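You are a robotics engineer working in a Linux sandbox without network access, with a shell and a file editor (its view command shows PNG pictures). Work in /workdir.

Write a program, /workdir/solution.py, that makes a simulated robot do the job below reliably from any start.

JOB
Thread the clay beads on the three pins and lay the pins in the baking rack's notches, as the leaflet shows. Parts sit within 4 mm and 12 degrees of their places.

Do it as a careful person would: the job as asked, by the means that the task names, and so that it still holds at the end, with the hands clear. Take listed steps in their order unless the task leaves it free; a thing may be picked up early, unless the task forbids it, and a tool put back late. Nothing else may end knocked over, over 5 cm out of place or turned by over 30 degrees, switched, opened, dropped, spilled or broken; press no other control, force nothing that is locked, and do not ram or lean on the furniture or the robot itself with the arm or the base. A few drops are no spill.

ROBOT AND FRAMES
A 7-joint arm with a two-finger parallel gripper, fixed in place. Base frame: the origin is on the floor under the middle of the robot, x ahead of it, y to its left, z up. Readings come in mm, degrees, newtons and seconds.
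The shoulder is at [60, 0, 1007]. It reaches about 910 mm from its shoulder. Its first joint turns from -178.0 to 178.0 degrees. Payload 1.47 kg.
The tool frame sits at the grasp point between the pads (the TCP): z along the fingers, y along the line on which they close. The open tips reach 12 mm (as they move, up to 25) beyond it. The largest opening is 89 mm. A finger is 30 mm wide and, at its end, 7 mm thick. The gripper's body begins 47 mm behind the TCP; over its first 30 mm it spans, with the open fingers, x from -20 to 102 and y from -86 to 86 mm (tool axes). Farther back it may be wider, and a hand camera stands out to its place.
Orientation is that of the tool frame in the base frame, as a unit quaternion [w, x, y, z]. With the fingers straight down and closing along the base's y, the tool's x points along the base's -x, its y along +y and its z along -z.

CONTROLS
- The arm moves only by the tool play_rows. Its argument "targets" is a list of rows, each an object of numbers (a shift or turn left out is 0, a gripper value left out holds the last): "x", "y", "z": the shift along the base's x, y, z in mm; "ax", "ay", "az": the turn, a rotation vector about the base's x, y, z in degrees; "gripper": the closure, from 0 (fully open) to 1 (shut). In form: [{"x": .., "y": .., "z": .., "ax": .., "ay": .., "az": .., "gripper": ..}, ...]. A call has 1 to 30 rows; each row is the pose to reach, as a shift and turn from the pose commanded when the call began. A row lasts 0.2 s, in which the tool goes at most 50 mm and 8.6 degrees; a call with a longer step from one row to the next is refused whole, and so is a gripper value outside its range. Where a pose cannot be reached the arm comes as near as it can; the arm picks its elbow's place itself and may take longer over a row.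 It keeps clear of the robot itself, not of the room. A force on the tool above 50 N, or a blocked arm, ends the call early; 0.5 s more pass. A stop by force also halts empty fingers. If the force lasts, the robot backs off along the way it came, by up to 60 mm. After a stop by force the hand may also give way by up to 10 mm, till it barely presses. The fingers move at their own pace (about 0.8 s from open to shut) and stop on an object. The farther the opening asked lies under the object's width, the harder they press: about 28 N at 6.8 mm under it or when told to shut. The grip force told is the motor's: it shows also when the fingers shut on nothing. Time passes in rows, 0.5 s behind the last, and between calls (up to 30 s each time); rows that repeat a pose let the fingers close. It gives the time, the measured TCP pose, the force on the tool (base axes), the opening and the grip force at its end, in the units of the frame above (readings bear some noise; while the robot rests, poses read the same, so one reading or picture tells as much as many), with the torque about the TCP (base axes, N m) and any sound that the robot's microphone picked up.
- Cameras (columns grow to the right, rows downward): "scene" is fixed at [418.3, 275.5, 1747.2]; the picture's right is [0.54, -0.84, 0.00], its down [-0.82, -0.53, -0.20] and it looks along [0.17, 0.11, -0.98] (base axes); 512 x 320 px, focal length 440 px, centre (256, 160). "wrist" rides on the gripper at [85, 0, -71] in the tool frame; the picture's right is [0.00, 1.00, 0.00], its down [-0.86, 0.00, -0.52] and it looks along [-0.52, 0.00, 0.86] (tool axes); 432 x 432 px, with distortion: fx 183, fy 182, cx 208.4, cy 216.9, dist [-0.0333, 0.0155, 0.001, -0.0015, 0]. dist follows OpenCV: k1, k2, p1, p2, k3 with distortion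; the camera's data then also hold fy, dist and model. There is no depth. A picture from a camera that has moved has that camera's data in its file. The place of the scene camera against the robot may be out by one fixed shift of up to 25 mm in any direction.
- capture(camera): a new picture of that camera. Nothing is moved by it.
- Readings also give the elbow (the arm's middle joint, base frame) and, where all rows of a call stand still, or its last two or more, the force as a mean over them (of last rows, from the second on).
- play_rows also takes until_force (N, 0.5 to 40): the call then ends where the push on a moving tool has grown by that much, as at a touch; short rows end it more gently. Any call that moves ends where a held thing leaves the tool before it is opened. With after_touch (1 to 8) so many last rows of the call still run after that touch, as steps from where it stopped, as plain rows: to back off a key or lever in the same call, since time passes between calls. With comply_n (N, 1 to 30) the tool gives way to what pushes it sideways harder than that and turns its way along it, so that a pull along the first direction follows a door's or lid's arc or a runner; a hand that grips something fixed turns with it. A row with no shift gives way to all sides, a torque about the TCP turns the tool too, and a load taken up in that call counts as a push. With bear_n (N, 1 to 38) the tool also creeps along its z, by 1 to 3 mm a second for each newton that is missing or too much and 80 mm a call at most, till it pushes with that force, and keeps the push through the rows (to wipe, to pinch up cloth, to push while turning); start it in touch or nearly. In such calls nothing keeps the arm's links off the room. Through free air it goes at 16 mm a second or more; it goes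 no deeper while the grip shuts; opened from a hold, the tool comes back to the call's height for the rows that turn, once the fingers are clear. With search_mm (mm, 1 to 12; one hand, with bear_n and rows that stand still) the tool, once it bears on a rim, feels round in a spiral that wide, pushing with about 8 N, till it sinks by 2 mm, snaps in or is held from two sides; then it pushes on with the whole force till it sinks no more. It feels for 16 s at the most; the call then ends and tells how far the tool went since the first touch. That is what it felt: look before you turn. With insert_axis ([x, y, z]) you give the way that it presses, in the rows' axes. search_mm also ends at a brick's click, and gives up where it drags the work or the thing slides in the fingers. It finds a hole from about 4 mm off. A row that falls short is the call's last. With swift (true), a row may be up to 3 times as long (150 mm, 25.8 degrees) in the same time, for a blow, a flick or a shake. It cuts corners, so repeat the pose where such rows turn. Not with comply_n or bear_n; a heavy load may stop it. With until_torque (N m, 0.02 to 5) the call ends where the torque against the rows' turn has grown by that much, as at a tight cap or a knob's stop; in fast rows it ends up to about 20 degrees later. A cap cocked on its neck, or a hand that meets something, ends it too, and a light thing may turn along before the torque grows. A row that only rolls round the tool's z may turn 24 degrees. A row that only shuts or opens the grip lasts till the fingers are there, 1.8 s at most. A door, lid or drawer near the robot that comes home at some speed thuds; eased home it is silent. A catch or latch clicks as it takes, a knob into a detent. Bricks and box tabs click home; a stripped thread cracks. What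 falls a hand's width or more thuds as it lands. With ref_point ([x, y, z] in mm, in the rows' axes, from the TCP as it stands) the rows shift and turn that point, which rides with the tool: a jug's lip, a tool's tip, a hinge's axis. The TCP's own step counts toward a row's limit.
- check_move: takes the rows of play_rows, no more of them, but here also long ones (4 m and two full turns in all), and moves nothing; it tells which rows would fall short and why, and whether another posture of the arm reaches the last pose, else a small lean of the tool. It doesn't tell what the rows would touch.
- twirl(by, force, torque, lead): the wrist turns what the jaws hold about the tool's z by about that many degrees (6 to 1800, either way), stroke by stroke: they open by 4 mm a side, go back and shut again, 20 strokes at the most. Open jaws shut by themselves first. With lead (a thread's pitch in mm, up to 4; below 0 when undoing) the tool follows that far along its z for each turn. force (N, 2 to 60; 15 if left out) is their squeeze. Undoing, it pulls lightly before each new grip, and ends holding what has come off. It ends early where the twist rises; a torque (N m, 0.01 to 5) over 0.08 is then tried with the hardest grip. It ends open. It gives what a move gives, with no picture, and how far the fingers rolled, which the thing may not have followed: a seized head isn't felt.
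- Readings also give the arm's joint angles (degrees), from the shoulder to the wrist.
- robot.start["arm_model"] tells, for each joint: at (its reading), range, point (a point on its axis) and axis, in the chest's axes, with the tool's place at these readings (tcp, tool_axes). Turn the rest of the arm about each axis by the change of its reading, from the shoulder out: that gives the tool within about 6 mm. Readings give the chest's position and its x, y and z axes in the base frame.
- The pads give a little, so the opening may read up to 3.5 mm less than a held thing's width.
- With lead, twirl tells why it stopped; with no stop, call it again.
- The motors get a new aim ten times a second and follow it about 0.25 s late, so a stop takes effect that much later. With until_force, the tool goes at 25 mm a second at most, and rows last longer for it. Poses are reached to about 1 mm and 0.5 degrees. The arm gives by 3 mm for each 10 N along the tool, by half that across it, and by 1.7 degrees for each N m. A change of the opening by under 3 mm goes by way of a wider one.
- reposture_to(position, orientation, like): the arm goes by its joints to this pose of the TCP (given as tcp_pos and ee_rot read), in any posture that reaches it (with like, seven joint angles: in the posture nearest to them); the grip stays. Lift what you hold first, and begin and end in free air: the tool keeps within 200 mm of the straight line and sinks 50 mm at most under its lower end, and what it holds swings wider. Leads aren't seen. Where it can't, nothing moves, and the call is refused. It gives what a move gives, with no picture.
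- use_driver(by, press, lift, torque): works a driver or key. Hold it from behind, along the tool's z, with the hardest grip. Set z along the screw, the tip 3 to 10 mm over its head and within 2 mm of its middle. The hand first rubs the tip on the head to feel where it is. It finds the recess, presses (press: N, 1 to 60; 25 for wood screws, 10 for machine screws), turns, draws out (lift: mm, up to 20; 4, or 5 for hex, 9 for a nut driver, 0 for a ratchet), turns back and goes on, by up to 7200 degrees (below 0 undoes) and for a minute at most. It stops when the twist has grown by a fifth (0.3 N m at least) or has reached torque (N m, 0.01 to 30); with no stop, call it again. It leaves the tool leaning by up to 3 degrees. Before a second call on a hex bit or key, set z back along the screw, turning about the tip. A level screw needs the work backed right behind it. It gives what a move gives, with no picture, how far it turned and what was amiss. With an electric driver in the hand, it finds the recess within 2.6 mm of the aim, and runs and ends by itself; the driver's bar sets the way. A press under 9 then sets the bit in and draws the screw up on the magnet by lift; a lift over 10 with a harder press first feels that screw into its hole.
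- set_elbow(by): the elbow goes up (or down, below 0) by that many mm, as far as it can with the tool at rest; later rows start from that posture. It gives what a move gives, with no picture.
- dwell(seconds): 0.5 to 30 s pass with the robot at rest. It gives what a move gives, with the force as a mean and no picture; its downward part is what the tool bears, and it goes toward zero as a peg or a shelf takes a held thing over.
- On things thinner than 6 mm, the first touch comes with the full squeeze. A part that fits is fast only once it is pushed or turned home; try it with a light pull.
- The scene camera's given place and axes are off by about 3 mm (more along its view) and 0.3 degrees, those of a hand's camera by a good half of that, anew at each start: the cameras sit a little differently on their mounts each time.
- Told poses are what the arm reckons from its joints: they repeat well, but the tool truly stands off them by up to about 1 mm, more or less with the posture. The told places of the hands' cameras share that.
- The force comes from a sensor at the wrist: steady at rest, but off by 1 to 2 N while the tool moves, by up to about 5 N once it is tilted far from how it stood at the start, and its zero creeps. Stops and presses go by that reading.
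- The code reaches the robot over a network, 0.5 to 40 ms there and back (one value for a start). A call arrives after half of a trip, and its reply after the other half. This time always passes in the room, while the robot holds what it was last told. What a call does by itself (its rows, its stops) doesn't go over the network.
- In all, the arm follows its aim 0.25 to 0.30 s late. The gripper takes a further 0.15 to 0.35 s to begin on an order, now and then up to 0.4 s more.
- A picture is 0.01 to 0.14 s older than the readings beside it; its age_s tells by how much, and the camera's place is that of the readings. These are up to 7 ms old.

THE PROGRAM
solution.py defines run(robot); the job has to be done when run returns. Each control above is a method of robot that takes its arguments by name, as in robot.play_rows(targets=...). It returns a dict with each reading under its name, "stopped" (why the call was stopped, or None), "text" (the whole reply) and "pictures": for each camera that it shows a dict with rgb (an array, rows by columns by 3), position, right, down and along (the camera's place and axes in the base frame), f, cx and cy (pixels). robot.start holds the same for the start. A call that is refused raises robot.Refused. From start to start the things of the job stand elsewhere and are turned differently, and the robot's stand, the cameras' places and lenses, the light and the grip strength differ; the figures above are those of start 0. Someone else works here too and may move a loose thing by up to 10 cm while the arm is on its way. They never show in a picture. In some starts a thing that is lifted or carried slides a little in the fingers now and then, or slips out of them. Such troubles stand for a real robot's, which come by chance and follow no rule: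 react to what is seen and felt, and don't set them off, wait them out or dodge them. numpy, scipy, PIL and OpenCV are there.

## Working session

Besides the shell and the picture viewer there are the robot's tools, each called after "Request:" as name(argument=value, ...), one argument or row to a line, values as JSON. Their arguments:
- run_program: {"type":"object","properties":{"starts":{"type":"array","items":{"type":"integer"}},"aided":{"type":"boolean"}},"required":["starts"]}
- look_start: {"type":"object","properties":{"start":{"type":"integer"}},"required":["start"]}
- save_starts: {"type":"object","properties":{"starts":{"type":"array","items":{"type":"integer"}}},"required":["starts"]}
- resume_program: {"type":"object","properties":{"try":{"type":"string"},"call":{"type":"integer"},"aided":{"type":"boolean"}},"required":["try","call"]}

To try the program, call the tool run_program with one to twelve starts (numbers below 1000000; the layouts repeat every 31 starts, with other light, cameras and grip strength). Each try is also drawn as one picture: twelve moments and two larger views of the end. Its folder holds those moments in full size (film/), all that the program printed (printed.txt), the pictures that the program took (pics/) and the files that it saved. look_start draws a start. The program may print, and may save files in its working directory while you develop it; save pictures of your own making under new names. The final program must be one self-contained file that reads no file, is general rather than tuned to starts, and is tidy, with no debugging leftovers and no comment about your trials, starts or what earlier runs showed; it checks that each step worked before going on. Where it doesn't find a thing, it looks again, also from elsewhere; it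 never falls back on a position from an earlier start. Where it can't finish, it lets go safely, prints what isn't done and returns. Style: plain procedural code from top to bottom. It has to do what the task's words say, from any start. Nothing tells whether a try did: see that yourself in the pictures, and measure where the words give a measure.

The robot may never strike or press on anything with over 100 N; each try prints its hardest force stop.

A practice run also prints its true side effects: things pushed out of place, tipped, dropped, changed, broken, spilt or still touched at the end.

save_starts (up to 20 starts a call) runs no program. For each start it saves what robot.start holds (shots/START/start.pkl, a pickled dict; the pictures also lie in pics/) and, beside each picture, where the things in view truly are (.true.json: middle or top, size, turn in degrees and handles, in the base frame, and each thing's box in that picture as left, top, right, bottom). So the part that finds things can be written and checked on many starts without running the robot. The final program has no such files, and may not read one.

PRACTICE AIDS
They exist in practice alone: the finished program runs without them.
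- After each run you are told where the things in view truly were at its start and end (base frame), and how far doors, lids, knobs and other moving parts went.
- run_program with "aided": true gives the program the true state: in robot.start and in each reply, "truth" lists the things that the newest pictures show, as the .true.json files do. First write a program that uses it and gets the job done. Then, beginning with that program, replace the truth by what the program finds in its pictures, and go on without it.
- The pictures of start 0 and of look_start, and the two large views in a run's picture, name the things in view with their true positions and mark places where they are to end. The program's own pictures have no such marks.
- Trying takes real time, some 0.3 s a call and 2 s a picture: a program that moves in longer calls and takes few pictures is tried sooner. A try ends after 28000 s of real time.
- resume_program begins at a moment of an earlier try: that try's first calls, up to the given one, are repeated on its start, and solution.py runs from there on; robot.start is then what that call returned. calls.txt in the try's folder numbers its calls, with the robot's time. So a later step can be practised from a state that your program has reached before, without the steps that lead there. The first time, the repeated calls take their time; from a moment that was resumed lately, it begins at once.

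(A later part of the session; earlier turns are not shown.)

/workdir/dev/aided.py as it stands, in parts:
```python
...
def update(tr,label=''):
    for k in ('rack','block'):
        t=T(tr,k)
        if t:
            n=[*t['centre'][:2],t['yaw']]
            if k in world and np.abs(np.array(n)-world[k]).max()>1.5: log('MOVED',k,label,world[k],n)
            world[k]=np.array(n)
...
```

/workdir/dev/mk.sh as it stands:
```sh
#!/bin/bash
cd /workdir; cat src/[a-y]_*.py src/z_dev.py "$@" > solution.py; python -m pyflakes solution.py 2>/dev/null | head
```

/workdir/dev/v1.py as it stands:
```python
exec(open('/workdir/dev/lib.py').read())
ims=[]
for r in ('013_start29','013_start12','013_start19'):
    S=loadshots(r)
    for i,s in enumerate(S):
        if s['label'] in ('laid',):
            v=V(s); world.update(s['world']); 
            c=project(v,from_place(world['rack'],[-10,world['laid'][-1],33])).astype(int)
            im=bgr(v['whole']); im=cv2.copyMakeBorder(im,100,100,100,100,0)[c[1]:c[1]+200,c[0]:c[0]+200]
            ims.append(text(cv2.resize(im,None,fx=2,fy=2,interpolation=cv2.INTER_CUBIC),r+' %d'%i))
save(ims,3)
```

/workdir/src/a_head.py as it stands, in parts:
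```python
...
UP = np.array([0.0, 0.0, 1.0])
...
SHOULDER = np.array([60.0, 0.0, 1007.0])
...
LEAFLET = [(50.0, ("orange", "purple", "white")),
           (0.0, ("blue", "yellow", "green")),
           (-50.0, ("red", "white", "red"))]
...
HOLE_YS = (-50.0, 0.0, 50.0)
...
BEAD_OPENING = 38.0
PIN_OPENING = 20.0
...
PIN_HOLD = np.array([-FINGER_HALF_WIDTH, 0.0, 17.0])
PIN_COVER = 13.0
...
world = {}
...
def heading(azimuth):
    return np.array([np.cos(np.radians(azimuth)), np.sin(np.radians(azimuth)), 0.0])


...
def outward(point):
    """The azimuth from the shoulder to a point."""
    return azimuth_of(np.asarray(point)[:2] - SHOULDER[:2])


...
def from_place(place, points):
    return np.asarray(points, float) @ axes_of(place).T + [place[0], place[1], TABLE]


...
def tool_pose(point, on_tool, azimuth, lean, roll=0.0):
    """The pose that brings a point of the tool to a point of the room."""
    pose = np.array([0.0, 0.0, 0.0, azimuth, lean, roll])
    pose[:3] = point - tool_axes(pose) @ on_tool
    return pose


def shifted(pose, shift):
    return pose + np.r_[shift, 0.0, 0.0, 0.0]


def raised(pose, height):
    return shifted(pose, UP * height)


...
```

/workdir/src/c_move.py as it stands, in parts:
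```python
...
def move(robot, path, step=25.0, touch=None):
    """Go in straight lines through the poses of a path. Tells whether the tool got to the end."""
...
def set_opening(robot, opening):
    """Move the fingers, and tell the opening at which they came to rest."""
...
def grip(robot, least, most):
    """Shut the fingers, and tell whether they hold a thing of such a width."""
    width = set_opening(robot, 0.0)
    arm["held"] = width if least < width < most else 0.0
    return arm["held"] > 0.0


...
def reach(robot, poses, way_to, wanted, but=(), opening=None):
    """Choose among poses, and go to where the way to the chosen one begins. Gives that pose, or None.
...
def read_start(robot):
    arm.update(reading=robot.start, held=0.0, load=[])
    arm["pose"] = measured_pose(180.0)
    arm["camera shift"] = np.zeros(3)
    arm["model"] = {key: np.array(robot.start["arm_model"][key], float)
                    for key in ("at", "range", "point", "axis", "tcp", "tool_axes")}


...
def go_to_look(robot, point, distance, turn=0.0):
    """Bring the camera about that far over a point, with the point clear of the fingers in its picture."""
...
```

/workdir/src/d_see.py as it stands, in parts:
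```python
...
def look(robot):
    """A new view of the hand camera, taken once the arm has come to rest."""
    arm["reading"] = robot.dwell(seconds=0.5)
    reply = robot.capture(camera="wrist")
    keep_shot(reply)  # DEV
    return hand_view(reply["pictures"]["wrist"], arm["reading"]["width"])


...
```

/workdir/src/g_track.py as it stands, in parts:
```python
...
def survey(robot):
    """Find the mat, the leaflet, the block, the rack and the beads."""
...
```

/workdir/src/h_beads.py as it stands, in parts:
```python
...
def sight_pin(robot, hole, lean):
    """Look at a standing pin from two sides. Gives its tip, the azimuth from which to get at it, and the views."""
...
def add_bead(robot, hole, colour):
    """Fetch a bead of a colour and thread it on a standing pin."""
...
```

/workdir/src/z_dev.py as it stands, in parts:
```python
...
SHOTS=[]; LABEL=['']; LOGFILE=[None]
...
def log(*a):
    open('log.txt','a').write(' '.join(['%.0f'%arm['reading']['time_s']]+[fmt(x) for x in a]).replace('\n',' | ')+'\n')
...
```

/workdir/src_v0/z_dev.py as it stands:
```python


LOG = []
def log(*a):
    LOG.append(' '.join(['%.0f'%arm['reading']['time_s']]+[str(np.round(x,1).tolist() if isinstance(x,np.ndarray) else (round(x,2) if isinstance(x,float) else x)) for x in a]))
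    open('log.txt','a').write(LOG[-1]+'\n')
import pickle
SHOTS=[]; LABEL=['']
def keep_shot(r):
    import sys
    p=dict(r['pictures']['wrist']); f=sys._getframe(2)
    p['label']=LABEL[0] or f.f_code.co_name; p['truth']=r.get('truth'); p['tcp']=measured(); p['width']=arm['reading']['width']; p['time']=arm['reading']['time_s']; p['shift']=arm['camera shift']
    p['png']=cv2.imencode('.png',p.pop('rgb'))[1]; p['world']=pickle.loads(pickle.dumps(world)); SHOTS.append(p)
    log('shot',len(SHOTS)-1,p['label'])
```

Request:
run_program(
  starts=[100,101,102,103,104,105],
)

```text
start 100: the program ran to its end; ended at 574 s after 437 calls; force stops 0; side effects: none; picture: runs/029_start100/film.png
truly, at the start (base frame, mm): steel baking rack middle [581.0, -122.0, 763.0], turned -179.0 degrees; baking pin middle [564.0, 58.0, 818.0], turned -96.0 degrees; red clay bead middle [394.0, -242.0, 750.0], turned -105.0 degrees; white clay bead middle [669.0, -282.0, 750.0], turned -77.0 degrees; red clay bead middle [433.0, -162.0, 750.0], turned 39.0 degrees; baking pin middle [614.0, 53.0, 818.0], turned -96.0 degrees; blue clay bead middle [680.0, -58.0, 750.0], turned 54.0 degrees; yellow clay bead middle [664.0, -351.0, 750.0], turned 110.0 degrees; green clay bead middle [533.0, -289.0, 750.0], turned 176.0 degrees; baking pin middle [664.0, 48.0, 818.0], turned -96.0 degrees; orange clay bead middle [605.0, -432.0, 750.0], turned -49.0 degrees; purple clay bead middle [607.0, -274.0, 750.0], turned -25.0 degrees; white clay bead middle [693.0, -124.0, 750.0], turned -134.0 degrees; drilled pin block middle [614.0, 53.0, 754.0], turned -96.0 degrees; medium red clay log middle [625.0, 208.0, 760.0], turned 40.0 degrees; dark green clay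 log middle [541.0, 259.0, 760.0], turned -110.0 degrees
truly, at the end (base frame, mm): steel baking rack middle [581.0, -122.0, 763.0], turned -180.0 degrees; baking pin middle [594.0, -172.0, 774.0], turned 90.0 degrees; red clay bead middle [558.0, -73.0, 773.0], turned 91.0 degrees; white clay bead middle [559.0, -172.0, 773.0], turned 90.0 degrees; red clay bead middle [602.0, -72.0, 773.0], turned 91.0 degrees; baking pin middle [593.0, -122.0, 774.0], turned 90.0 degrees; blue clay bead middle [602.0, -122.0, 773.0], turned -90.0 degrees; yellow clay bead middle [578.0, -122.0, 773.0], turned -90.0 degrees; green clay bead middle [558.0, -122.0, 773.0], turned -90.0 degrees; baking pin middle [593.0, -72.0, 774.0], turned 91.0 degrees; orange clay bead middle [603.0, -172.0, 773.0], turned 90.0 degrees; purple clay bead middle [579.0, -172.0, 773.0], turned 90.0 degrees; white clay bead middle [578.0, -72.0, 773.0], turned 91.0 degrees; drilled pin block middle [614.0, 53.0, 754.0], turned -96.0 degrees; bead leaflet middle [867.0, -178.0, 873.0], turned -90.0 degrees
Done: the pin with orange, purple, white in its notches
Done: the pin with blue, yellow, green in its notches
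Done: the pin with red, white, red in its notches

start 101: the program ran to its end; ended at 565 s after 408 calls; force stops 0; side effects: none; picture: runs/029_start101/film.png
truly, at the start (base frame, mm): steel baking rack middle [685.0, -131.0, 763.0], turned -77.0 degrees; baking pin middle [615.0, 2.0, 818.0], turned -64.0 degrees; red clay bead middle [629.0, -279.0, 750.0], turned -46.0 degrees; white clay bead middle [611.0, -340.0, 750.0], turned 152.0 degrees; red clay bead middle [805.0, -341.0, 750.0], turned 101.0 degrees; baking pin middle [660.0, 24.0, 818.0], turned -64.0 degrees; blue clay bead middle [698.0, -438.0, 750.0], turned 19.0 degrees; yellow clay bead middle [679.0, -290.0, 750.0], turned -84.0 degrees; green clay bead middle [600.0, -226.0, 750.0], turned -174.0 degrees; baking pin middle [705.0, 45.0, 818.0], turned -64.0 degrees; orange clay bead middle [730.0, -230.0, 750.0], turned 22.0 degrees; purple clay bead middle [493.0, -261.0, 750.0], turned -67.0 degrees; white clay bead middle [490.0, -178.0, 750.0], turned 132.0 degrees; dark green clay log middle [591.0, 259.0, 760.0], turned -110.0 degrees; small red clay log middle [562.0, 358.0, 760.0], turned -35.0 degrees; medium red clay log middle [675.0, 208.0, 760.0], turned 40.0 degrees
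truly, at the end (base frame, mm): steel baking rack middle [685.0, -131.0, 763.0], turned -77.0 degrees; baking pin middle [730.0, -108.0, 774.0], turned -167.0 degrees; red clay bead middle [631.0, -121.0, 773.0], turned -168.0 degrees; white clay bead middle [739.0, -143.0, 773.0], turned 13.0 degrees; red clay bead middle [641.0, -166.0, 773.0], turned 13.0 degrees; baking pin middle [682.0, -119.0, 774.0], turned -168.0 degrees; blue clay bead middle [680.0, -111.0, 773.0], turned 12.0 degrees; yellow clay bead middle [685.0, -135.0, 773.0], turned -167.0 degrees; green clay bead middle [689.0, -155.0, 773.0], turned 13.0 degrees; baking pin middle [633.0, -130.0, 774.0], turned -168.0 degrees; orange clay bead middle [728.0, -100.0, 773.0], turned 13.0 degrees; purple clay bead middle [734.0, -123.0, 773.0], turned -167.0 degrees; white clay bead middle [637.0, -146.0, 773.0], turned 12.0 degrees; drilled pin block middle [660.0, 24.0, 754.0], turned -64.0 degrees
Done: the pin with orange, purple, white in its notches
Done: the pin with blue, yellow, green in its notches
Done: the pin with red, white, red in its notches

start 102: the program ran to its end; ended at 557 s after 412 calls; force stops 0; side effects: none; picture: runs/029_start102/film.png
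truly, at the start (base frame, mm): steel baking rack middle [701.0, -57.0, 763.0], turned -82.0 degrees; baking pin middle [661.0, 61.0, 818.0], turned -88.0 degrees; red clay bead middle [660.0, -220.0, 750.0], turned -27.0 degrees; white clay bead middle [568.0, 115.0, 750.0], turned 48.0 degrees; red clay bead middle [683.0, -173.0, 750.0], turned -137.0 degrees; baking pin middle [711.0, 63.0, 818.0], turned -88.0 degrees; blue clay bead middle [576.0, -7.0, 750.0], turned 19.0 degrees; yellow clay bead middle [485.0, -66.0, 750.0], turned -30.0 degrees; green clay bead middle [674.0, -305.0, 750.0], turned -84.0 degrees; baking pin middle [761.0, 64.0, 818.0], turned -88.0 degrees; orange clay bead middle [783.0, -240.0, 750.0], turned 20.0 degrees; purple clay bead middle [459.0, -198.0, 750.0], turned 173.0 degrees; white clay bead middle [614.0, -310.0, 750.0], turned 94.0 degrees
truly, at the end (base frame, mm): steel baking rack middle [701.0, -57.0, 763.0], turned -82.0 degrees; baking pin middle [749.0, -39.0, 774.0], turned -172.0 degrees; red clay bead middle [655.0, -88.0, 773.0], turned -172.0 degrees; white clay bead middle [754.0, -73.0, 773.0], turned 9.0 degrees; red clay bead middle [648.0, -44.0, 773.0], turned 8.0 degrees; baking pin middle [699.0, -45.0, 774.0], turned -171.0 degrees; blue clay bead middle [698.0, -37.0, 773.0], turned -171.0 degrees; yellow clay bead middle [702.0, -61.0, 773.0], turned -171.0 degrees; green clay bead middle [705.0, -81.0, 773.0], turned -171.0 degrees; baking pin middle [650.0, -53.0, 774.0], turned -172.0 degrees; orange clay bead middle [748.0, -30.0, 773.0], turned 8.0 degrees; purple clay bead middle [751.0, -53.0, 773.0], turned -172.0 degrees; white clay bead middle [652.0, -68.0, 773.0], turned 8.0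 degrees; drilled pin block middle [711.0, 63.0, 754.0], turned -88.0 degrees; bead leaflet middle [915.0, -4.0, 873.0], turned -90.0 degrees
Done: the pin with orange, purple, white in its notches
Done: the pin with blue, yellow, green in its notches
Done: the pin with red, white, red in its notches

start 103: the program ran to its end; ended at 590 s after 430 calls; force stops 0; side effects: none; picture: runs/029_start103/film.png
truly, at the start (base frame, mm): steel baking rack middle [433.0, -82.0, 763.0], turned 144.0 degrees; baking pin middle [572.0, 85.0, 818.0], turned -76.0 degrees; red clay bead middle [626.0, -9.0, 750.0], turned 84.0 degrees; white clay bead middle [553.0, -189.0, 750.0], turned -119.0 degrees; red clay bead middle [668.0, -59.0, 750.0], turned -92.0 degrees; baking pin middle [621.0, 97.0, 818.0], turned -76.0 degrees; blue clay bead middle [598.0, -92.0, 750.0], turned 87.0 degrees; yellow clay bead middle [627.0, -276.0, 750.0], turned 113.0 degrees; green clay bead middle [676.0, -246.0, 750.0], turned -80.0 degrees; baking pin middle [669.0, 109.0, 818.0], turned -76.0 degrees; orange clay bead middle [739.0, -215.0, 750.0], turned -77.0 degrees; purple clay bead middle [692.0, -14.0, 750.0], turned 27.0 degrees; white clay bead middle [591.0, -332.0, 750.0], turned -90.0 degrees; drilled pin block middle [621.0, 97.0, 754.0], turned -76.0 degrees; medium red clay log middle [625.0, 258.0, 760.0], turned 40.0 degrees; dark green clay log middle [541.0, 309.0, 760.0], turned -110.0 degrees
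truly, at the end (base frame, mm): steel baking rack middle [434.0, -83.0, 763.0], turned 144.0 degrees; baking pin middle [413.0, -129.0, 774.0], turned 54.0 degrees; red clay bead middle [480.0, -55.0, 773.0], turned -126.0 degrees; white clay bead middle [384.0, -109.0, 773.0], turned 54.0 degrees; red clay bead middle [444.0, -28.0, 773.0], turned 55.0 degrees; baking pin middle [444.0, -90.0, 774.0], turned 54.0 degrees; blue clay bead middle [451.0, -95.0, 773.0], turned -126.0 degrees; yellow clay bead middle [431.0, -81.0, 773.0], turned -126.0 degrees; green clay bead middle [415.0, -70.0, 773.0], turned 54.0 degrees; baking pin middle [473.0, -49.0, 774.0], turned 54.0 degrees; orange clay bead middle [421.0, -135.0, 773.0], turned 54.0 degrees; purple clay bead middle [401.0, -120.0, 773.0], turned -126.0 degrees; white clay bead middle [461.0, -40.0, 773.0], turned 55.0 degrees; drilled pin block middle [621.0, 97.0, 754.0], turned -76.0 degrees; bead leaflet middle [876.0, -85.0, 873.0], turned -90.0 degrees
Done: the pin with orange, purple, white in its notches
Done: the pin with blue, yellow, green in its notches
Done: the pin with red, white, red in its notches

start 104: the program ran to its end; ended at 587 s after 431 calls; force stops 0; side effects: none; picture: runs/029_start104/film.png
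truly, at the start (base frame, mm): steel baking rack middle [607.0, -210.0, 763.0], turned -99.0 degrees; baking pin middle [618.0, -10.0, 818.0], turned -72.0 degrees; red clay bead middle [515.0, -438.0, 750.0], turned 153.0 degrees; white clay bead middle [470.0, -281.0, 750.0], turned 63.0 degrees; red clay bead middle [706.0, -357.0, 750.0], turned 38.0 degrees; baking pin middle [665.0, 5.0, 818.0], turned -72.0 degrees; blue clay bead middle [741.0, -169.0, 750.0], turned 108.0 degrees; yellow clay bead middle [467.0, -192.0, 750.0], turned 151.0 degrees; green clay bead middle [542.0, -382.0, 750.0], turned -146.0 degrees; baking pin middle [713.0, 20.0, 818.0], turned -72.0 degrees; orange clay bead middle [493.0, -92.0, 750.0], turned -31.0 degrees; purple clay bead middle [612.0, -451.0, 750.0], turned -36.0 degrees; white clay bead middle [634.0, -91.0, 750.0], turned -173.0 degrees
truly, at the end (base frame, mm): steel baking rack middle [607.0, -209.0, 763.0], turned -99.0 degrees; baking pin middle [659.0, -205.0, 774.0], turned 171.0 degrees; red clay bead middle [554.0, -225.0, 773.0], turned -9.0 degrees; white clay bead middle [557.0, -205.0, 773.0], turned -9.0 degrees; red clay bead middle [561.0, -181.0, 773.0], turned -9.0 degrees; baking pin middle [609.0, -198.0, 774.0], turned 171.0 degrees; blue clay bead middle [611.0, -189.0, 773.0], turned -9.0 degrees; yellow clay bead middle [607.0, -213.0, 773.0], turned -9.0 degrees; green clay bead middle [604.0, -233.0, 773.0], turned 171.0 degrees; baking pin middle [560.0, -189.0, 774.0], turned 171.0 degrees; orange clay bead middle [660.0, -196.0, 773.0], turned 171.0 degrees; purple clay bead middle [656.0, -220.0, 773.0], turned 171.0 degrees; white clay bead middle [653.0, -240.0, 773.0],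 turned -9.0 degrees; drilled pin block middle [665.0, 5.0, 754.0], turned -72.0 degrees; bead leaflet middle [879.0, -218.0, 873.0], turned -89.0 degrees; medium red clay log middle [625.0, 157.0, 760.0], turned 40.0 degrees
The pin slipped out of the fingers.
Done: the pin with orange, purple, white in its notches
Done: the pin with blue, yellow, green in its notches
Done: the pin with red, white, red in its notches

start 105: the program ran to its end; ended at 546 s after 404 calls; force stops 0; side effects: none; picture: runs/029_start105/film.png
truly, at the start (base frame, mm): steel baking rack middle [494.0, -123.0, 763.0], turned 165.0 degrees; baking pin middle [667.0, -104.0, 818.0], turned -89.0 degrees; red clay bead middle [611.0, -201.0, 750.0], turned -106.0 degrees; white clay bead middle [631.0, -271.0, 750.0], turned 180.0 degrees; red clay bead middle [735.0, -362.0, 750.0], turned -89.0 degrees; baking pin middle [717.0, -103.0, 818.0], turned -89.0 degrees; blue clay bead middle [527.0, -414.0, 750.0], turned 102.0 degrees; yellow clay bead middle [774.0, -213.0, 750.0], turned 175.0 degrees; green clay bead middle [618.0, -405.0, 750.0], turned -123.0 degrees; baking pin middle [767.0, -102.0, 818.0], turned -89.0 degrees; orange clay bead middle [475.0, -470.0, 750.0], turned 0.0 degrees; purple clay bead middle [438.0, -298.0, 750.0], turned 113.0 degrees; white clay bead middle [538.0, -536.0, 750.0], turned 174.0 degrees
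truly, at the end (base frame, mm): steel baking rack middle [494.0, -123.0, 763.0], turned 165.0 degrees; baking pin middle [493.0, -175.0, 774.0], turned 74.0 degrees; red clay bead middle [529.0, -81.0, 773.0], turned 74.0 degrees; white clay bead middle [504.0, -74.0, 773.0], turned -106.0 degrees; red clay bead middle [485.0, -68.0, 773.0], turned 74.0 degrees; baking pin middle [507.0, -127.0, 774.0], turned 75.0 degrees; blue clay bead middle [516.0, -129.0, 773.0], turned -105.0 degrees; yellow clay bead middle [492.0, -123.0, 773.0], turned -105.0 degrees; green clay bead middle [472.0, -117.0, 773.0], turned 75.0 degrees; baking pin middle [520.0, -78.0, 774.0], turned 74.0 degrees; orange clay bead middle [501.0, -177.0, 773.0], turned 74.0 degrees; purple clay bead middle [478.0, -171.0, 773.0], turned -106.0 degrees; white clay bead middle [459.0, -165.0, 773.0], turned -106.0 degrees; drilled pin block middle [717.0, -103.0, 754.0], turned -89.0 degrees; medium red clay log middle [675.0, 108.0, 760.0], turned 40.0 degrees
Done: the pin with orange, purple, white in its notches
Done: the pin with blue, yellow, green in its notches
Done: the pin with red, white, red in its notches
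```

```bash
cd /workdir && mkdir -p keep && cp solution.py keep/v1.py && cat > dev/chk.py <<'E'
"""stdin lines: start rackx racky yaw, then x y z of the 12 parts in printed order (pin r w r pin b y g pin o p w)."""
import sys,numpy as np
names='pin red white red pin blue yellow green pin orange purple white'.split()
for line in sys.stdin:
    v=list(map(float,line.split()))
    if not v: continue
    P=np.array(v[4:]).reshape(12,3)-[v[1],v[2],740]; a=np.radians(v[3]); P=P@np.array([[np.cos(a),-np.sin(a),0],[np.sin(a),np.cos(a),0],[0,0,1]])
    worst=0
    for y,cols in ((50,('orange','purple','white')),(0,('blue','yellow','green')),(-50,('red','white','red'))):
        for n,g in [('pin',(-13,y,34))]+[(c,(x,y,33)) for c,x in zip(cols,(-19.5,2.5,24.5))]:
            worst=max(worst,min(np.linalg.norm(p-g) for m,p in zip(names,P) if m==n))
    print(int(v[0]),'OK' if worst<4 else 'BAD',round(worst,1))
E
python3 dev/chk.py <<'E'
100 581 -122 -180 594 -172 774 558 -73 773 559 -172 773 602 -72 773 593 -122 774 602 -122 773 578 -122 773 558 -122 773 593 -72 774 603 -172 773 579 -172 773 578 -72 773
101 685 -131 -77 730 -108 774 631 -121 773 739 -143 773 641 -166 773 682 -119 774 680 -111 773 685 -135 773 689 -155 773 633 -130 774 728 -100 773 734 -123 773 637 -146 773
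102 701 -57 -82 749 -39 774 655 -88 773 754 -73 773 648 -44 773 699 -45 774 698 -37 773 702 -61 773 705 -81 773 650 -53 774 748 -30 773 751 -53 773 652 -68 773
103 434 -83 144 413 -129 774 480 -55 773 384 -109 773 444 -28 773 444 -90 774 451 -95 773 431 -81 773 415 -70 773 473 -49 774 421 -135 773 401 -120 773 461 -40 773
104 607 -209 -99 659 -205 774 554 -225 773 557 -205 773 561 -181 773 609 -198 774 611 -189 773 607 -213 773 604 -233 773 560 -189 774 660 -196 773 656 -220 773 653 -240 773
105 494 -123 165 493 -175 774 529 -81 773 504 -74 773 485 -68 773 507 -127 774 516 -129 773 492 -123 773 472 -117 773 520 -78 774 501 -177 773 478 -171 773 459 -165 773
E
```

```text
100 OK 2.5
101 OK 2.4
102 OK 1.9
103 OK 3.0
104 OK 1.8
105 OK 3.5
```

View /workdir/runs/029_start104/film.png

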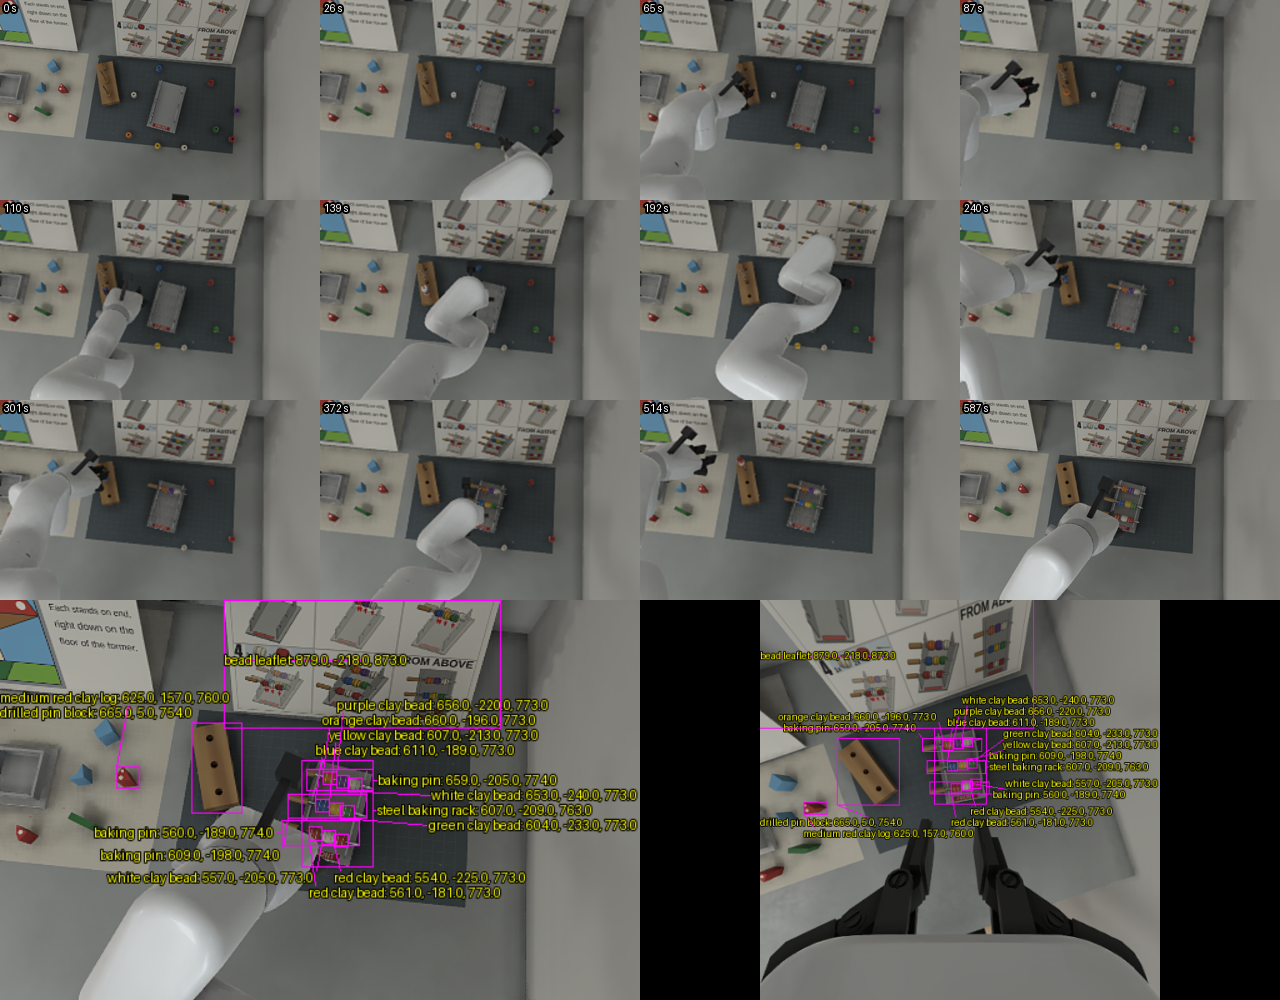

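```bash
cd /workdir && cat > dev/x_drop.py <<'E'

def state(robot,hole):
    tip=from_place(world['block'],[0,hole,60]); go_to_look(robot,tip,260.0); look(robot)
    o=from_place(world['block'],[0,hole,0]); tr=SHOTS[-1]['truth']
    pins=[t for t in tr if 'baking pin' in t['name']]
    others=[from_place(world['block'],[0,y,78]) for y in HOLE_YS if y!=hole]
    pins=[t for t in pins if min(np.linalg.norm(np.array(t['centre'])-q) for q in others)>6]
    if not pins: log('DROP no pin seen'); return False
    t=pins[0]; d=np.array(t['centre'])-o
    beads=sorted([(round(float(np.linalg.norm(np.array(b['centre'])-t['centre']))),b['name'][:2],b['tilt']) for b in tr if 'clay bead' in b['name']])[:3]
    log('DROP pin',d,'tilt',t['tilt'],beads)
    return np.linalg.norm(d-[0,0,78])<3
def run(robot):
    read_start(robot); world.clear(); world.update(beads=[], laid=[], standing={hole: [] for hole in HOLE_YS})
    try:
        survey(robot)
        rng=np.random.default_rng(int(abs(world['rack'][0])*10))
        notch,colours=LEAFLET[rng.integers(3)]
        hole = min(world["standing"], key=lambda y: np.linalg.norm(from_place(world["block"], [0, y, 0]) - SHOULDER))
        for colour in colours: add_bead(robot, hole, colour)
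        for h,side in ((25,0),(45,0),(70,0),(40,6),(40,12)):
            set_opening(robot,BEAD_OPENING)
            tip=sight_pin(robot,hole,45.0)[0]
            poses=[tool_pose(tip-PIN_COVER*UP,PIN_HOLD,outward(tip)+a,75.0) for a in (0,15,-15,30,-30)]
            set_opening(robot,PIN_OPENING)
            pose=reach(robot,poses,lambda p:[shifted(p,25*UP-50*heading(p[3])),p,raised(p,75)],6.0,but=[hole])
            move(robot,[pose],step=5.0,touch=4.0); grip(robot,2.0,6.0)
            move(robot,[raised(pose,h),shifted(pose,UP*h+side*heading(rng.uniform(0,360)))],step=12.0)
            set_opening(robot,8.0); move(robot,[raised(pose,75.0)],step=12.0); set_opening(robot,BEAD_OPENING)
            log('DROP from',h,side)
            ok=state(robot,hole)
            if not ok:
                sight_pin(robot,hole,45.0)
                break
    except Exception: log('CRASH',traceback.format_exc())
    finally: pickle.dump(SHOTS,open('shots.pkl','wb'))
E
dev/mk.sh dev/x_drop.py
```

```text
(no output)
```

Request:
run_program(
  starts=[1,3,5,7,9,11,13,16],
  aided=true,
)

```text
start 1: the program ran to its end; ended at 148 s after 111 calls; force stops 0; side effects: none; picture: runs/030_start1/film.png
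truly, at the start (base frame, mm): steel baking rack middle [619.0, -270.0, 763.0], turned -97.0 degrees; baking pin middle [617.0, -144.0, 818.0], turned -80.0 degrees; red clay bead middle [492.0, -302.0, 750.0], turned -164.0 degrees; white clay bead middle [677.0, -382.0, 750.0], turned 3.0 degrees; red clay bead middle [378.0, -309.0, 750.0], turned 95.0 degrees; baking pin middle [667.0, -135.0, 818.0], turned -80.0 degrees; blue clay bead middle [416.0, -548.0, 750.0], turned -122.0 degrees; yellow clay bead middle [520.0, -455.0, 750.0], turned -159.0 degrees; green clay bead middle [744.0, -336.0, 750.0], turned -97.0 degrees; baking pin middle [716.0, -126.0, 818.0], turned -80.0 degrees; orange clay bead middle [667.0, -508.0, 750.0], turned 27.0 degrees; purple clay bead middle [611.0, -403.0, 750.0], turned 48.0 degrees; white clay bead middle [500.0, -387.0, 750.0], turned 2.0 degrees
truly, at the end (base frame, mm): steel baking rack middle [619.0, -270.0, 763.0], turned -97.0 degrees; baking pin middle [618.0, -145.0, 818.0], turned -96.0 degrees; red clay bead middle [618.0, -145.0, 809.0], turned 137.0 degrees; white clay bead middle [677.0, -382.0, 750.0], turned 3.0 degrees; baking pin middle [667.0, -135.0, 818.0], turned -80.0 degrees; blue clay bead middle [416.0, -548.0, 750.0], turned -122.0 degrees; yellow clay bead middle [520.0, -455.0, 750.0], turned -159.0 degrees; green clay bead middle [744.0, -336.0, 750.0], turned -97.0 degrees; baking pin middle [716.0, -126.0, 818.0], turned -80.0 degrees; orange clay bead middle [667.0, -508.0, 750.0], turned 27.0 degrees; purple clay bead middle [611.0, -403.0, 750.0], turned 48.0 degrees; drilled pin block middle [667.0, -135.0, 754.0], turned -80.0 degrees; medium red clay log middle [625.0,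 58.0, 760.0], turned 40.0 degrees; large blue clay log middle [708.0, 108.0, 760.0], turned -55.0 degrees; bead leaflet middle [876.0, -285.0, 873.0], turned -90.0 degrees

start 3: the program ran to its end; ended at 245 s after 177 calls; force stops 0; side effects: none; picture: runs/030_start3/film.png
truly, at the start (base frame, mm): steel baking rack middle [494.0, -244.0, 763.0], turned 88.0 degrees; baking pin middle [622.0, 1.0, 818.0], turned -111.0 degrees; red clay bead middle [650.0, -199.0, 750.0], turned -1.0 degrees; white clay bead middle [480.0, -115.0, 750.0], turned 158.0 degrees; red clay bead middle [523.0, -99.0, 750.0], turned -119.0 degrees; baking pin middle [669.0, -17.0, 818.0], turned -111.0 degrees; blue clay bead middle [561.0, -399.0, 750.0], turned -106.0 degrees; yellow clay bead middle [599.0, -476.0, 750.0], turned 18.0 degrees; green clay bead middle [623.0, -435.0, 750.0], turned 98.0 degrees; baking pin middle [716.0, -35.0, 818.0], turned -111.0 degrees; orange clay bead middle [702.0, -405.0, 750.0], turned 91.0 degrees; purple clay bead middle [651.0, -137.0, 750.0], turned 114.0 degrees; white clay bead middle [705.0, -176.0, 750.0], turned 134.0 degrees; dark green clay log middle [541.0, 209.0, 760.0], turned -110.0 degrees; medium red clay log middle [625.0, 158.0, 760.0], turned 40.0 degrees; small red clay log middle [512.0, 308.0, 760.0], turned -35.0 degrees
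truly, at the end (base frame, mm): steel baking rack middle [494.0, -244.0, 763.0], turned 88.0 degrees; baking pin middle [538.0, -9.0, 748.0], turned -57.0 degrees; red clay bead middle [477.0, -46.0, 750.0], turned -67.0 degrees; white clay bead middle [495.0, -36.0, 750.0], turned 130.0 degrees; red clay bead middle [513.0, -25.0, 750.0], turned -60.0 degrees; baking pin middle [669.0, -17.0, 818.0], turned -111.0 degrees; blue clay bead middle [561.0, -399.0, 750.0], turned -106.0 degrees; yellow clay bead middle [599.0, -476.0, 750.0], turned 18.0 degrees; green clay bead middle [623.0, -435.0, 750.0], turned 98.0 degrees; baking pin middle [716.0, -35.0, 818.0], turned -111.0 degrees; orange clay bead middle [702.0, -405.0, 750.0], turned 91.0 degrees; purple clay bead middle [651.0, -137.0, 750.0], turned 114.0 degrees; white clay bead middle [705.0, -176.0, 750.0], turned 134.0 degrees; drilled pin block middle [669.0, -17.0, 754.0], turned -111.0 degrees; medium red clay log middle [625.0, 158.0, 760.0], turned 40.0 degrees; dark green clay log middle [541.0, 209.0, 760.0], turned -110.0 degrees

start 5: the program ran to its end; ended at 165 s after 126 calls; force stops 0; side effects: none; picture: runs/030_start5/film.png
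truly, at the start (base frame, mm): steel baking rack middle [606.0, -107.0, 763.0], turned 72.0 degrees; baking pin middle [605.0, 48.0, 818.0], turned -103.0 degrees; red clay bead middle [770.0, -226.0, 750.0], turned -129.0 degrees; white clay bead middle [642.0, -365.0, 750.0], turned 3.0 degrees; red clay bead middle [783.0, -112.0, 750.0], turned -130.0 degrees; baking pin middle [653.0, 37.0, 818.0], turned -103.0 degrees; blue clay bead middle [618.0, -325.0, 750.0], turned -136.0 degrees; yellow clay bead middle [437.0, -168.0, 750.0], turned -92.0 degrees; green clay bead middle [739.0, -159.0, 750.0], turned 164.0 degrees; baking pin middle [702.0, 25.0, 818.0], turned -103.0 degrees; orange clay bead middle [686.0, -225.0, 750.0], turned 58.0 degrees; purple clay bead middle [561.0, -212.0, 750.0], turned 47.0 degrees; white clay bead middle [679.0, -314.0, 750.0], turned 0.0 degrees; drilled pin block middle [653.0, 37.0, 754.0], turned -103.0 degrees
truly, at the end (base frame, mm): steel baking rack middle [606.0, -107.0, 763.0], turned 72.0 degrees; baking pin middle [604.0, 47.0, 818.0], turned -100.0 degrees; red clay bead middle [770.0, -226.0, 750.0], turned -129.0 degrees; white clay bead middle [642.0, -365.0, 750.0], turned 3.0 degrees; red clay bead middle [783.0, -112.0, 750.0], turned -130.0 degrees; baking pin middle [653.0, 37.0, 818.0], turned -103.0 degrees; blue clay bead middle [604.0, 48.0, 809.0], turned -130.0 degrees; yellow clay bead middle [604.0, 47.0, 829.0], turned -90.0 degrees; green clay bead middle [605.0, 47.0, 849.0], turned -169.0 degrees; baking pin middle [702.0, 25.0, 818.0], turned -103.0 degrees; orange clay bead middle [686.0, -225.0, 750.0], turned 58.0 degrees; purple clay bead middle [561.0, -212.0, 750.0], turned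 47.0 degrees; white clay bead middle [679.0, -314.0, 750.0], turned 0.0 degrees; drilled pin block middle [653.0, 37.0, 754.0], turned -103.0 degrees; dark green clay log middle [591.0, 259.0, 760.0], turned -110.0 degrees; medium red clay log middle [675.0, 208.0, 760.0], turned 40.0 degrees

start 7: the program ran to its end; ended at 252 s after 174 calls; force stops 0; side effects: none; picture: runs/030_start7/film.png
truly, at the start (base frame, mm): steel baking rack middle [581.0, -122.0, 763.0], turned -179.0 degrees; baking pin middle [564.0, 58.0, 818.0], turned -96.0 degrees; red clay bead middle [394.0, -242.0, 750.0], turned -105.0 degrees; white clay bead middle [669.0, -282.0, 750.0], turned -77.0 degrees; red clay bead middle [433.0, -162.0, 750.0], turned 39.0 degrees; baking pin middle [614.0, 53.0, 818.0], turned -96.0 degrees; blue clay bead middle [680.0, -58.0, 750.0], turned 54.0 degrees; yellow clay bead middle [664.0, -351.0, 750.0], turned 110.0 degrees; green clay bead middle [533.0, -289.0, 750.0], turned 176.0 degrees; baking pin middle [664.0, 48.0, 818.0], turned -96.0 degrees; orange clay bead middle [605.0, -432.0, 750.0], turned -49.0 degrees; purple clay bead middle [607.0, -274.0, 750.0], turned -25.0 degrees; white clay bead middle [693.0, -124.0, 750.0], turned -134.0 degrees; drilled pin block middle [614.0, 53.0, 754.0], turned -96.0 degrees; medium red clay log middle [625.0, 208.0, 760.0], turned 40.0 degrees; dark green clay log middle [541.0, 259.0, 760.0], turned -110.0 degrees
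truly, at the end (base frame, mm): steel baking rack middle [581.0, -122.0, 763.0], turned -179.0 degrees; baking pin middle [559.0, -17.0, 764.0], turned 121.0 degrees; red clay bead middle [394.0, -242.0, 750.0], turned -105.0 degrees; white clay bead middle [669.0, -282.0, 750.0], turned -77.0 degrees; red clay bead middle [433.0, -162.0, 750.0], turned 39.0 degrees; baking pin middle [614.0, 53.0, 818.0], turned -96.0 degrees; blue clay bead middle [558.0, -21.0, 762.0], turned -12.0 degrees; yellow clay bead middle [557.0, -41.0, 758.0], turned -174.0 degrees; green clay bead middle [555.0, -60.0, 755.0], turned 174.0 degrees; baking pin middle [664.0, 48.0, 818.0], turned -96.0 degrees; orange clay bead middle [605.0, -432.0, 750.0], turned -49.0 degrees; purple clay bead middle [607.0, -274.0, 750.0], turned -25.0 degrees; white clay bead middle [693.0, -124.0, 750.0], turned -134.0 degrees; drilled pin block middle [614.0, 53.0, 754.0], turned -96.0 degrees; medium red clay log middle [625.0, 208.0, 760.0], turned 40.0 degrees; dark green clay log middle [541.0, 259.0, 760.0], turned -110.0 degrees

start 9: the program ran to its end; ended at 240 s after 172 calls; force stops 0; side effects: none; picture: runs/030_start9/film.png
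truly, at the start (base frame, mm): steel baking rack middle [701.0, -57.0, 763.0], turned -82.0 degrees; baking pin middle [661.0, 61.0, 818.0], turned -88.0 degrees; red clay bead middle [660.0, -220.0, 750.0], turned -27.0 degrees; white clay bead middle [568.0, 115.0, 750.0], turned 48.0 degrees; red clay bead middle [683.0, -173.0, 750.0], turned -137.0 degrees; baking pin middle [711.0, 63.0, 818.0], turned -88.0 degrees; blue clay bead middle [576.0, -7.0, 750.0], turned 19.0 degrees; yellow clay bead middle [485.0, -66.0, 750.0], turned -30.0 degrees; green clay bead middle [674.0, -305.0, 750.0], turned -84.0 degrees; baking pin middle [761.0, 64.0, 818.0], turned -88.0 degrees; orange clay bead middle [783.0, -240.0, 750.0], turned 20.0 degrees; purple clay bead middle [459.0, -198.0, 750.0], turned 173.0 degrees; white clay bead middle [614.0, -310.0, 750.0], turned 94.0 degrees; dark green clay log middle [591.0, 359.0, 760.0], turned -110.0 degrees; small red clay log middle [562.0, 458.0, 760.0], turned -35.0 degrees; medium red clay log middle [675.0, 308.0, 760.0], turned 40.0 degrees
truly, at the end (base frame, mm): steel baking rack middle [701.0, -57.0, 763.0], turned -82.0 degrees; baking pin middle [617.0, 7.0, 764.0], turned -10.0 degrees; red clay bead middle [660.0, -220.0, 750.0], turned -27.0 degrees; white clay bead middle [568.0, 115.0, 750.0], turned 48.0 degrees; red clay bead middle [683.0, -173.0, 750.0], turned -137.0 degrees; baking pin middle [711.0, 63.0, 818.0], turned -88.0 degrees; blue clay bead middle [609.0, -2.0, 760.0], turned -17.0 degrees; yellow clay bead middle [597.0, -17.0, 755.0], turned -21.0 degrees; green clay bead middle [585.0, -32.0, 751.0], turned 2.0 degrees; baking pin middle [761.0, 64.0, 818.0], turned -88.0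 degrees; orange clay bead middle [783.0, -240.0, 750.0], turned 20.0 degrees; purple clay bead middle [459.0, -198.0, 750.0], turned 173.0 degrees; white clay bead middle [614.0, -310.0, 750.0], turned 94.0 degrees; drilled pin block middle [711.0, 63.0, 754.0], turned -88.0 degrees; medium red clay log middle [675.0, 308.0, 760.0], turned 40.0 degrees; dark green clay log middle [591.0, 359.0, 760.0], turned -110.0 degrees

start 11: the program ran to its end; ended at 251 s after 176 calls; force stops 0; side effects: none; picture: runs/030_start11/film.png
truly, at the start (base frame, mm): steel baking rack middle [607.0, -209.0, 763.0], turned -99.0 degrees; baking pin middle [618.0, -10.0, 818.0], turned -72.0 degrees; red clay bead middle [515.0, -438.0, 750.0], turned 153.0 degrees; white clay bead middle [470.0, -281.0, 750.0], turned 63.0 degrees; red clay bead middle [706.0, -356.0, 750.0], turned 38.0 degrees; baking pin middle [665.0, 5.0, 818.0], turned -72.0 degrees; blue clay bead middle [741.0, -169.0, 750.0], turned 108.0 degrees; yellow clay bead middle [467.0, -192.0, 750.0], turned 151.0 degrees; green clay bead middle [542.0, -382.0, 750.0], turned -146.0 degrees; baking pin middle [713.0, 20.0, 818.0], turned -72.0 degrees; orange clay bead middle [493.0, -92.0, 750.0], turned -31.0 degrees; purple clay bead middle [613.0, -451.0, 750.0], turned -36.0 degrees; white clay bead middle [634.0, -91.0, 750.0], turned -173.0 degrees; drilled pin block middle [665.0, 5.0, 754.0], turned -72.0 degrees; medium red clay log middle [625.0, 158.0, 760.0], turned 40.0 degrees; dark green clay log middle [541.0, 209.0, 760.0], turned -110.0 degrees
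truly, at the end (base frame, mm): steel baking rack middle [607.0, -209.0, 763.0], turned -99.0 degrees; baking pin middle [652.0, 104.0, 749.0], turned -54.0 degrees; red clay bead middle [515.0, -438.0, 750.0], turned 153.0 degrees; white clay bead middle [470.0, -281.0, 750.0], turned 63.0 degrees; red clay bead middle [706.0, -356.0, 750.0], turned 38.0 degrees; baking pin middle [665.0, 5.0, 818.0], turned -72.0 degrees; blue clay bead middle [741.0, -169.0, 750.0], turned 108.0 degrees; yellow clay bead middle [467.0, -192.0, 750.0], turned 151.0 degrees; green clay bead middle [542.0, -382.0, 750.0], turned -146.0 degrees; baking pin middle [713.0, 20.0, 818.0], turned -72.0 degrees; orange clay bead middle [652.0, 104.0, 750.0], turned -45.0 degrees; purple clay bead middle [669.0, 116.0, 750.0], turned 132.0 degrees; white clay bead middle [687.0, 130.0, 750.0], turned 120.0 degrees; drilled pin block middle [665.0, 5.0, 754.0], turned -72.0 degrees; medium red clay log middle [625.0, 158.0, 760.0], turned 40.0 degrees; curved blue clay log middle [626.0, 236.0, 760.0], turned -165.0 degrees

start 13: the program ran to its end; ended at 257 s after 191 calls; force stops 0; side effects: none; picture: runs/030_start13/film.png
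truly, at the start (base frame, mm): steel baking rack middle [622.0, -185.0, 763.0], turned -90.0 degrees; baking pin middle [591.0, -40.0, 818.0], turned -78.0 degrees; red clay bead middle [572.0, -275.0, 750.0], turned 120.0 degrees; white clay bead middle [426.0, -413.0, 750.0], turned 87.0 degrees; red clay bead middle [700.0, -508.0, 750.0], turned 55.0 degrees; baking pin middle [640.0, -30.0, 818.0], turned -78.0 degrees; blue clay bead middle [470.0, -157.0, 750.0], turned -120.0 degrees; yellow clay bead middle [523.0, -90.0, 750.0], turned 30.0 degrees; green clay bead middle [574.0, -109.0, 750.0], turned -168.0 degrees; baking pin middle [689.0, -20.0, 818.0], turned -78.0 degrees; orange clay bead middle [631.0, -358.0, 750.0], turned 174.0 degrees; purple clay bead middle [566.0, -359.0, 750.0], turned -30.0 degrees; white clay bead middle [508.0, -412.0, 750.0], turned 33.0 degrees
truly, at the end (base frame, mm): steel baking rack middle [622.0, -185.0, 763.0], turned -90.0 degrees; baking pin middle [651.0, -2.0, 777.0], turned 117.0 degrees; red clay bead middle [572.0, -275.0, 750.0], turned 120.0 degrees; white clay bead middle [426.0, -413.0, 750.0], turned 87.0 degrees; red clay bead middle [700.0, -508.0, 750.0], turned 55.0 degrees; baking pin middle [645.0, -33.0, 818.0], turned -80.0 degrees; blue clay bead middle [643.0, -5.0, 778.0], turned 104.0 degrees; yellow clay bead middle [663.0, 3.0, 778.0], turned -67.0 degrees; green clay bead middle [689.0, 15.0, 779.0], turned -65.0 degrees; baking pin middle [689.0, -20.0, 818.0], turned -79.0 degrees; orange clay bead middle [631.0, -358.0, 750.0], turned 174.0 degrees; purple clay bead middle [566.0, -359.0, 750.0], turned -30.0 degrees; white clay bead middle [508.0, -412.0, 750.0], turned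 33.0 degrees; drilled pin block middle [640.0, -30.0, 754.0], turned -79.0 degrees; medium red clay log middle [625.0, 157.0, 760.0], turned 40.0 degrees; dark green clay log middle [541.0, 208.0, 760.0], turned -110.0 degrees

start 16: the program ran to its end; ended at 239 s after 175 calls; force stops 0; side effects: none; picture: runs/030_start16/film.png
truly, at the start (base frame, mm): steel baking rack middle [674.0, -213.0, 763.0], turned -95.0 degrees; baking pin middle [628.0, -60.0, 818.0], turned -91.0 degrees; red clay bead middle [689.0, 23.0, 750.0], turned 80.0 degrees; white clay bead middle [594.0, -361.0, 750.0], turned -171.0 degrees; red clay bead middle [458.0, -161.0, 750.0], turned -107.0 degrees; baking pin middle [678.0, -61.0, 818.0], turned -91.0 degrees; blue clay bead middle [597.0, -318.0, 750.0], turned -159.0 degrees; yellow clay bead middle [553.0, -353.0, 750.0], turned 90.0 degrees; green clay bead middle [672.0, -313.0, 750.0], turned -35.0 degrees; baking pin middle [728.0, -62.0, 818.0], turned -91.0 degrees; orange clay bead middle [716.0, -359.0, 750.0], turned -98.0 degrees; purple clay bead middle [427.0, -291.0, 750.0], turned -94.0 degrees; white clay bead middle [501.0, -239.0, 750.0], turned -151.0 degrees
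truly, at the end (base frame, mm): steel baking rack middle [674.0, -213.0, 763.0], turned -95.0 degrees; baking pin middle [631.0, 6.0, 764.0], turned 58.0 degrees; red clay bead middle [632.0, 39.0, 755.0], turned -2.0 degrees; white clay bead middle [594.0, -361.0, 750.0], turned -171.0 degrees; red clay bead middle [640.0, 91.0, 750.0], turned 153.0 degrees; baking pin middle [678.0, -61.0, 818.0], turned -91.0 degrees; blue clay bead middle [597.0, -318.0, 750.0], turned -159.0 degrees; yellow clay bead middle [553.0, -353.0, 750.0], turned 90.0 degrees; green clay bead middle [672.0, -313.0, 750.0], turned -35.0 degrees; baking pin middle [728.0, -62.0, 818.0], turned -91.0 degrees; orange clay bead middle [716.0, -359.0, 750.0], turned -98.0 degrees; purple clay bead middle [427.0, -291.0, 750.0], turned -94.0 degrees; white clay bead middle [633.0, 59.0, 751.0], turned -178.0 degrees; drilled pin block middle [678.0, -61.0, 754.0], turned -91.0 degrees; medium red clay log middle [625.0, 158.0, 760.0], turned 40.0 degrees; curved blue clay log middle [626.0, 236.0, 760.0], turned -165.0 degrees
```

```bash
cd /workdir && for d in runs/030*; do echo $d; grep -E "DROP|CRASH" $d/log.txt | cut -d' ' -f3- | cut -c1-200 | paste - - ; done
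```

```text
runs/030_start1
Traceback (most recent call last): |   File "solution.py", line 1645, in run |     move(robot,[raised(pose,h),shifted(pose,UP*h+side*heading(rng.uniform(0,360)))],step=12.0) |     ~~~~^^^^^^^^^^^^^^^^	
runs/030_start11
from 25 0	pin [-0.1, -0.7, 78.0] tilt 0 [(9, 'or', 0), (11, 'pu', 0), (31, 'wh', 0)]
from 45 0	pin [-1.3, -1.5, 78.0] tilt 0 [(9, 'or', 0), (11, 'pu', 0), (31, 'wh', 0)]
from 70 0	pin [-0.4, -0.5, 78.0] tilt 0 [(9, 'or', 0), (11, 'pu', 0), (31, 'wh', 0)]
from 40 6	pin [33.7, 113.3, 9.0] tilt 87 [(1, 'or', 87), (21, 'pu', 86), (44, 'wh', 87)]
runs/030_start13
from 25 0	pin [-0.3, -0.6, 78.0] tilt 0 [(9, 'bl', 0), (11, 'ye', 0), (31, 'gr', 0)]
from 45 0	pin [0.5, -1.7, 78.0] tilt 0 [(9, 'bl', 0), (11, 'ye', 0), (31, 'gr', 0)]
from 70 0	pin [-1.4, -0.5, 78.0] tilt 0 [(9, 'bl', 0), (11, 'ye', 0), (31, 'gr', 0)]
from 40 6	pin [59.7, 37.5, 37.0] tilt 87 [(9, 'bl', 87), (13, 'ye', 85), (42, 'gr', 87)]
runs/030_start16
from 25 0	pin [-1.8, 1.4, 78.0] tilt 0 [(9, 're', 0), (11, 'wh', 0), (31, 're', 0)]
from 45 0	pin [-1.8, 0.5, 78.0] tilt 0 [(9, 're', 0), (11, 'wh', 0), (31, 're', 0)]
from 70 0	pin [-1.7, 0.4, 78.0] tilt 0 [(9, 're', 0), (11, 'wh', 0), (31, 're', 0)]
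from 40 6	pin [1.3, 66.4, 24.0] tilt 105 [(34, 're', 105), (55, 'wh', 105), (87, 're', 86)]
runs/030_start3
from 25 0	pin [-1.1, 0.9, 78.0] tilt 0 [(9, 're', 0), (11, 'wh', 0), (31, 're', 0)]
from 45 0	pin [-2.3, 0.8, 78.0] tilt 0 [(9, 're', 0), (11, 'wh', 0), (31, 're', 0)]
from 70 0	pin [-2.3, 0.8, 78.0] tilt 0 [(9, 're', 0), (11, 'wh', 0), (31, 're', 0)]
from 40 6	pin [-86.3, -8.9, 8.0] tilt 88 [(30, 're', 87), (51, 'wh', 87), (71, 're', 89)]
runs/030_start5
from 25 0	pin [-3.6, 0.4, 78.0] tilt 0 [(9, 'bl', 0), (31, 'gr', 0), (249, 're', 0)]
runs/030_start7
from 25 0	pin [-1.6, -0.4, 78.0] tilt 0 [(9, 'bl', 0), (11, 'ye', 0), (31, 'gr', 0)]
from 45 0	pin [-0.8, -0.3, 78.0] tilt 0 [(9, 'bl', 0), (11, 'ye', 0), (31, 'gr', 0)]
from 70 0	pin [-0.4, -0.4, 78.0] tilt 0 [(9, 'bl', 0), (11, 'ye', 0), (31, 'gr', 0)]
from 40 6	pin [-6.1, -75.2, 24.0] tilt 102 [(5, 'bl', 102), (25, 'ye', 102), (44, 'gr', 102)]
runs/030_start9
from 25 0	pin [0.1, 0.4, 78.0] tilt 0 [(9, 'bl', 0), (11, 'ye', 0), (31, 'gr', 0)]
from 45 0	pin [0.1, 0.6, 78.0] tilt 0 [(9, 'bl', 0), (11, 'ye', 0), (31, 'gr', 0)]
from 70 0	pin [0.0, 0.6, 78.0] tilt 0 [(9, 'bl', 0), (11, 'ye', 0), (31, 'gr', 0)]
from 40 6	pin [-44.1, -53.4, 24.0] tilt 106 [(13, 'bl', 106), (33, 'ye', 106), (52, 'gr', 106)]
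```

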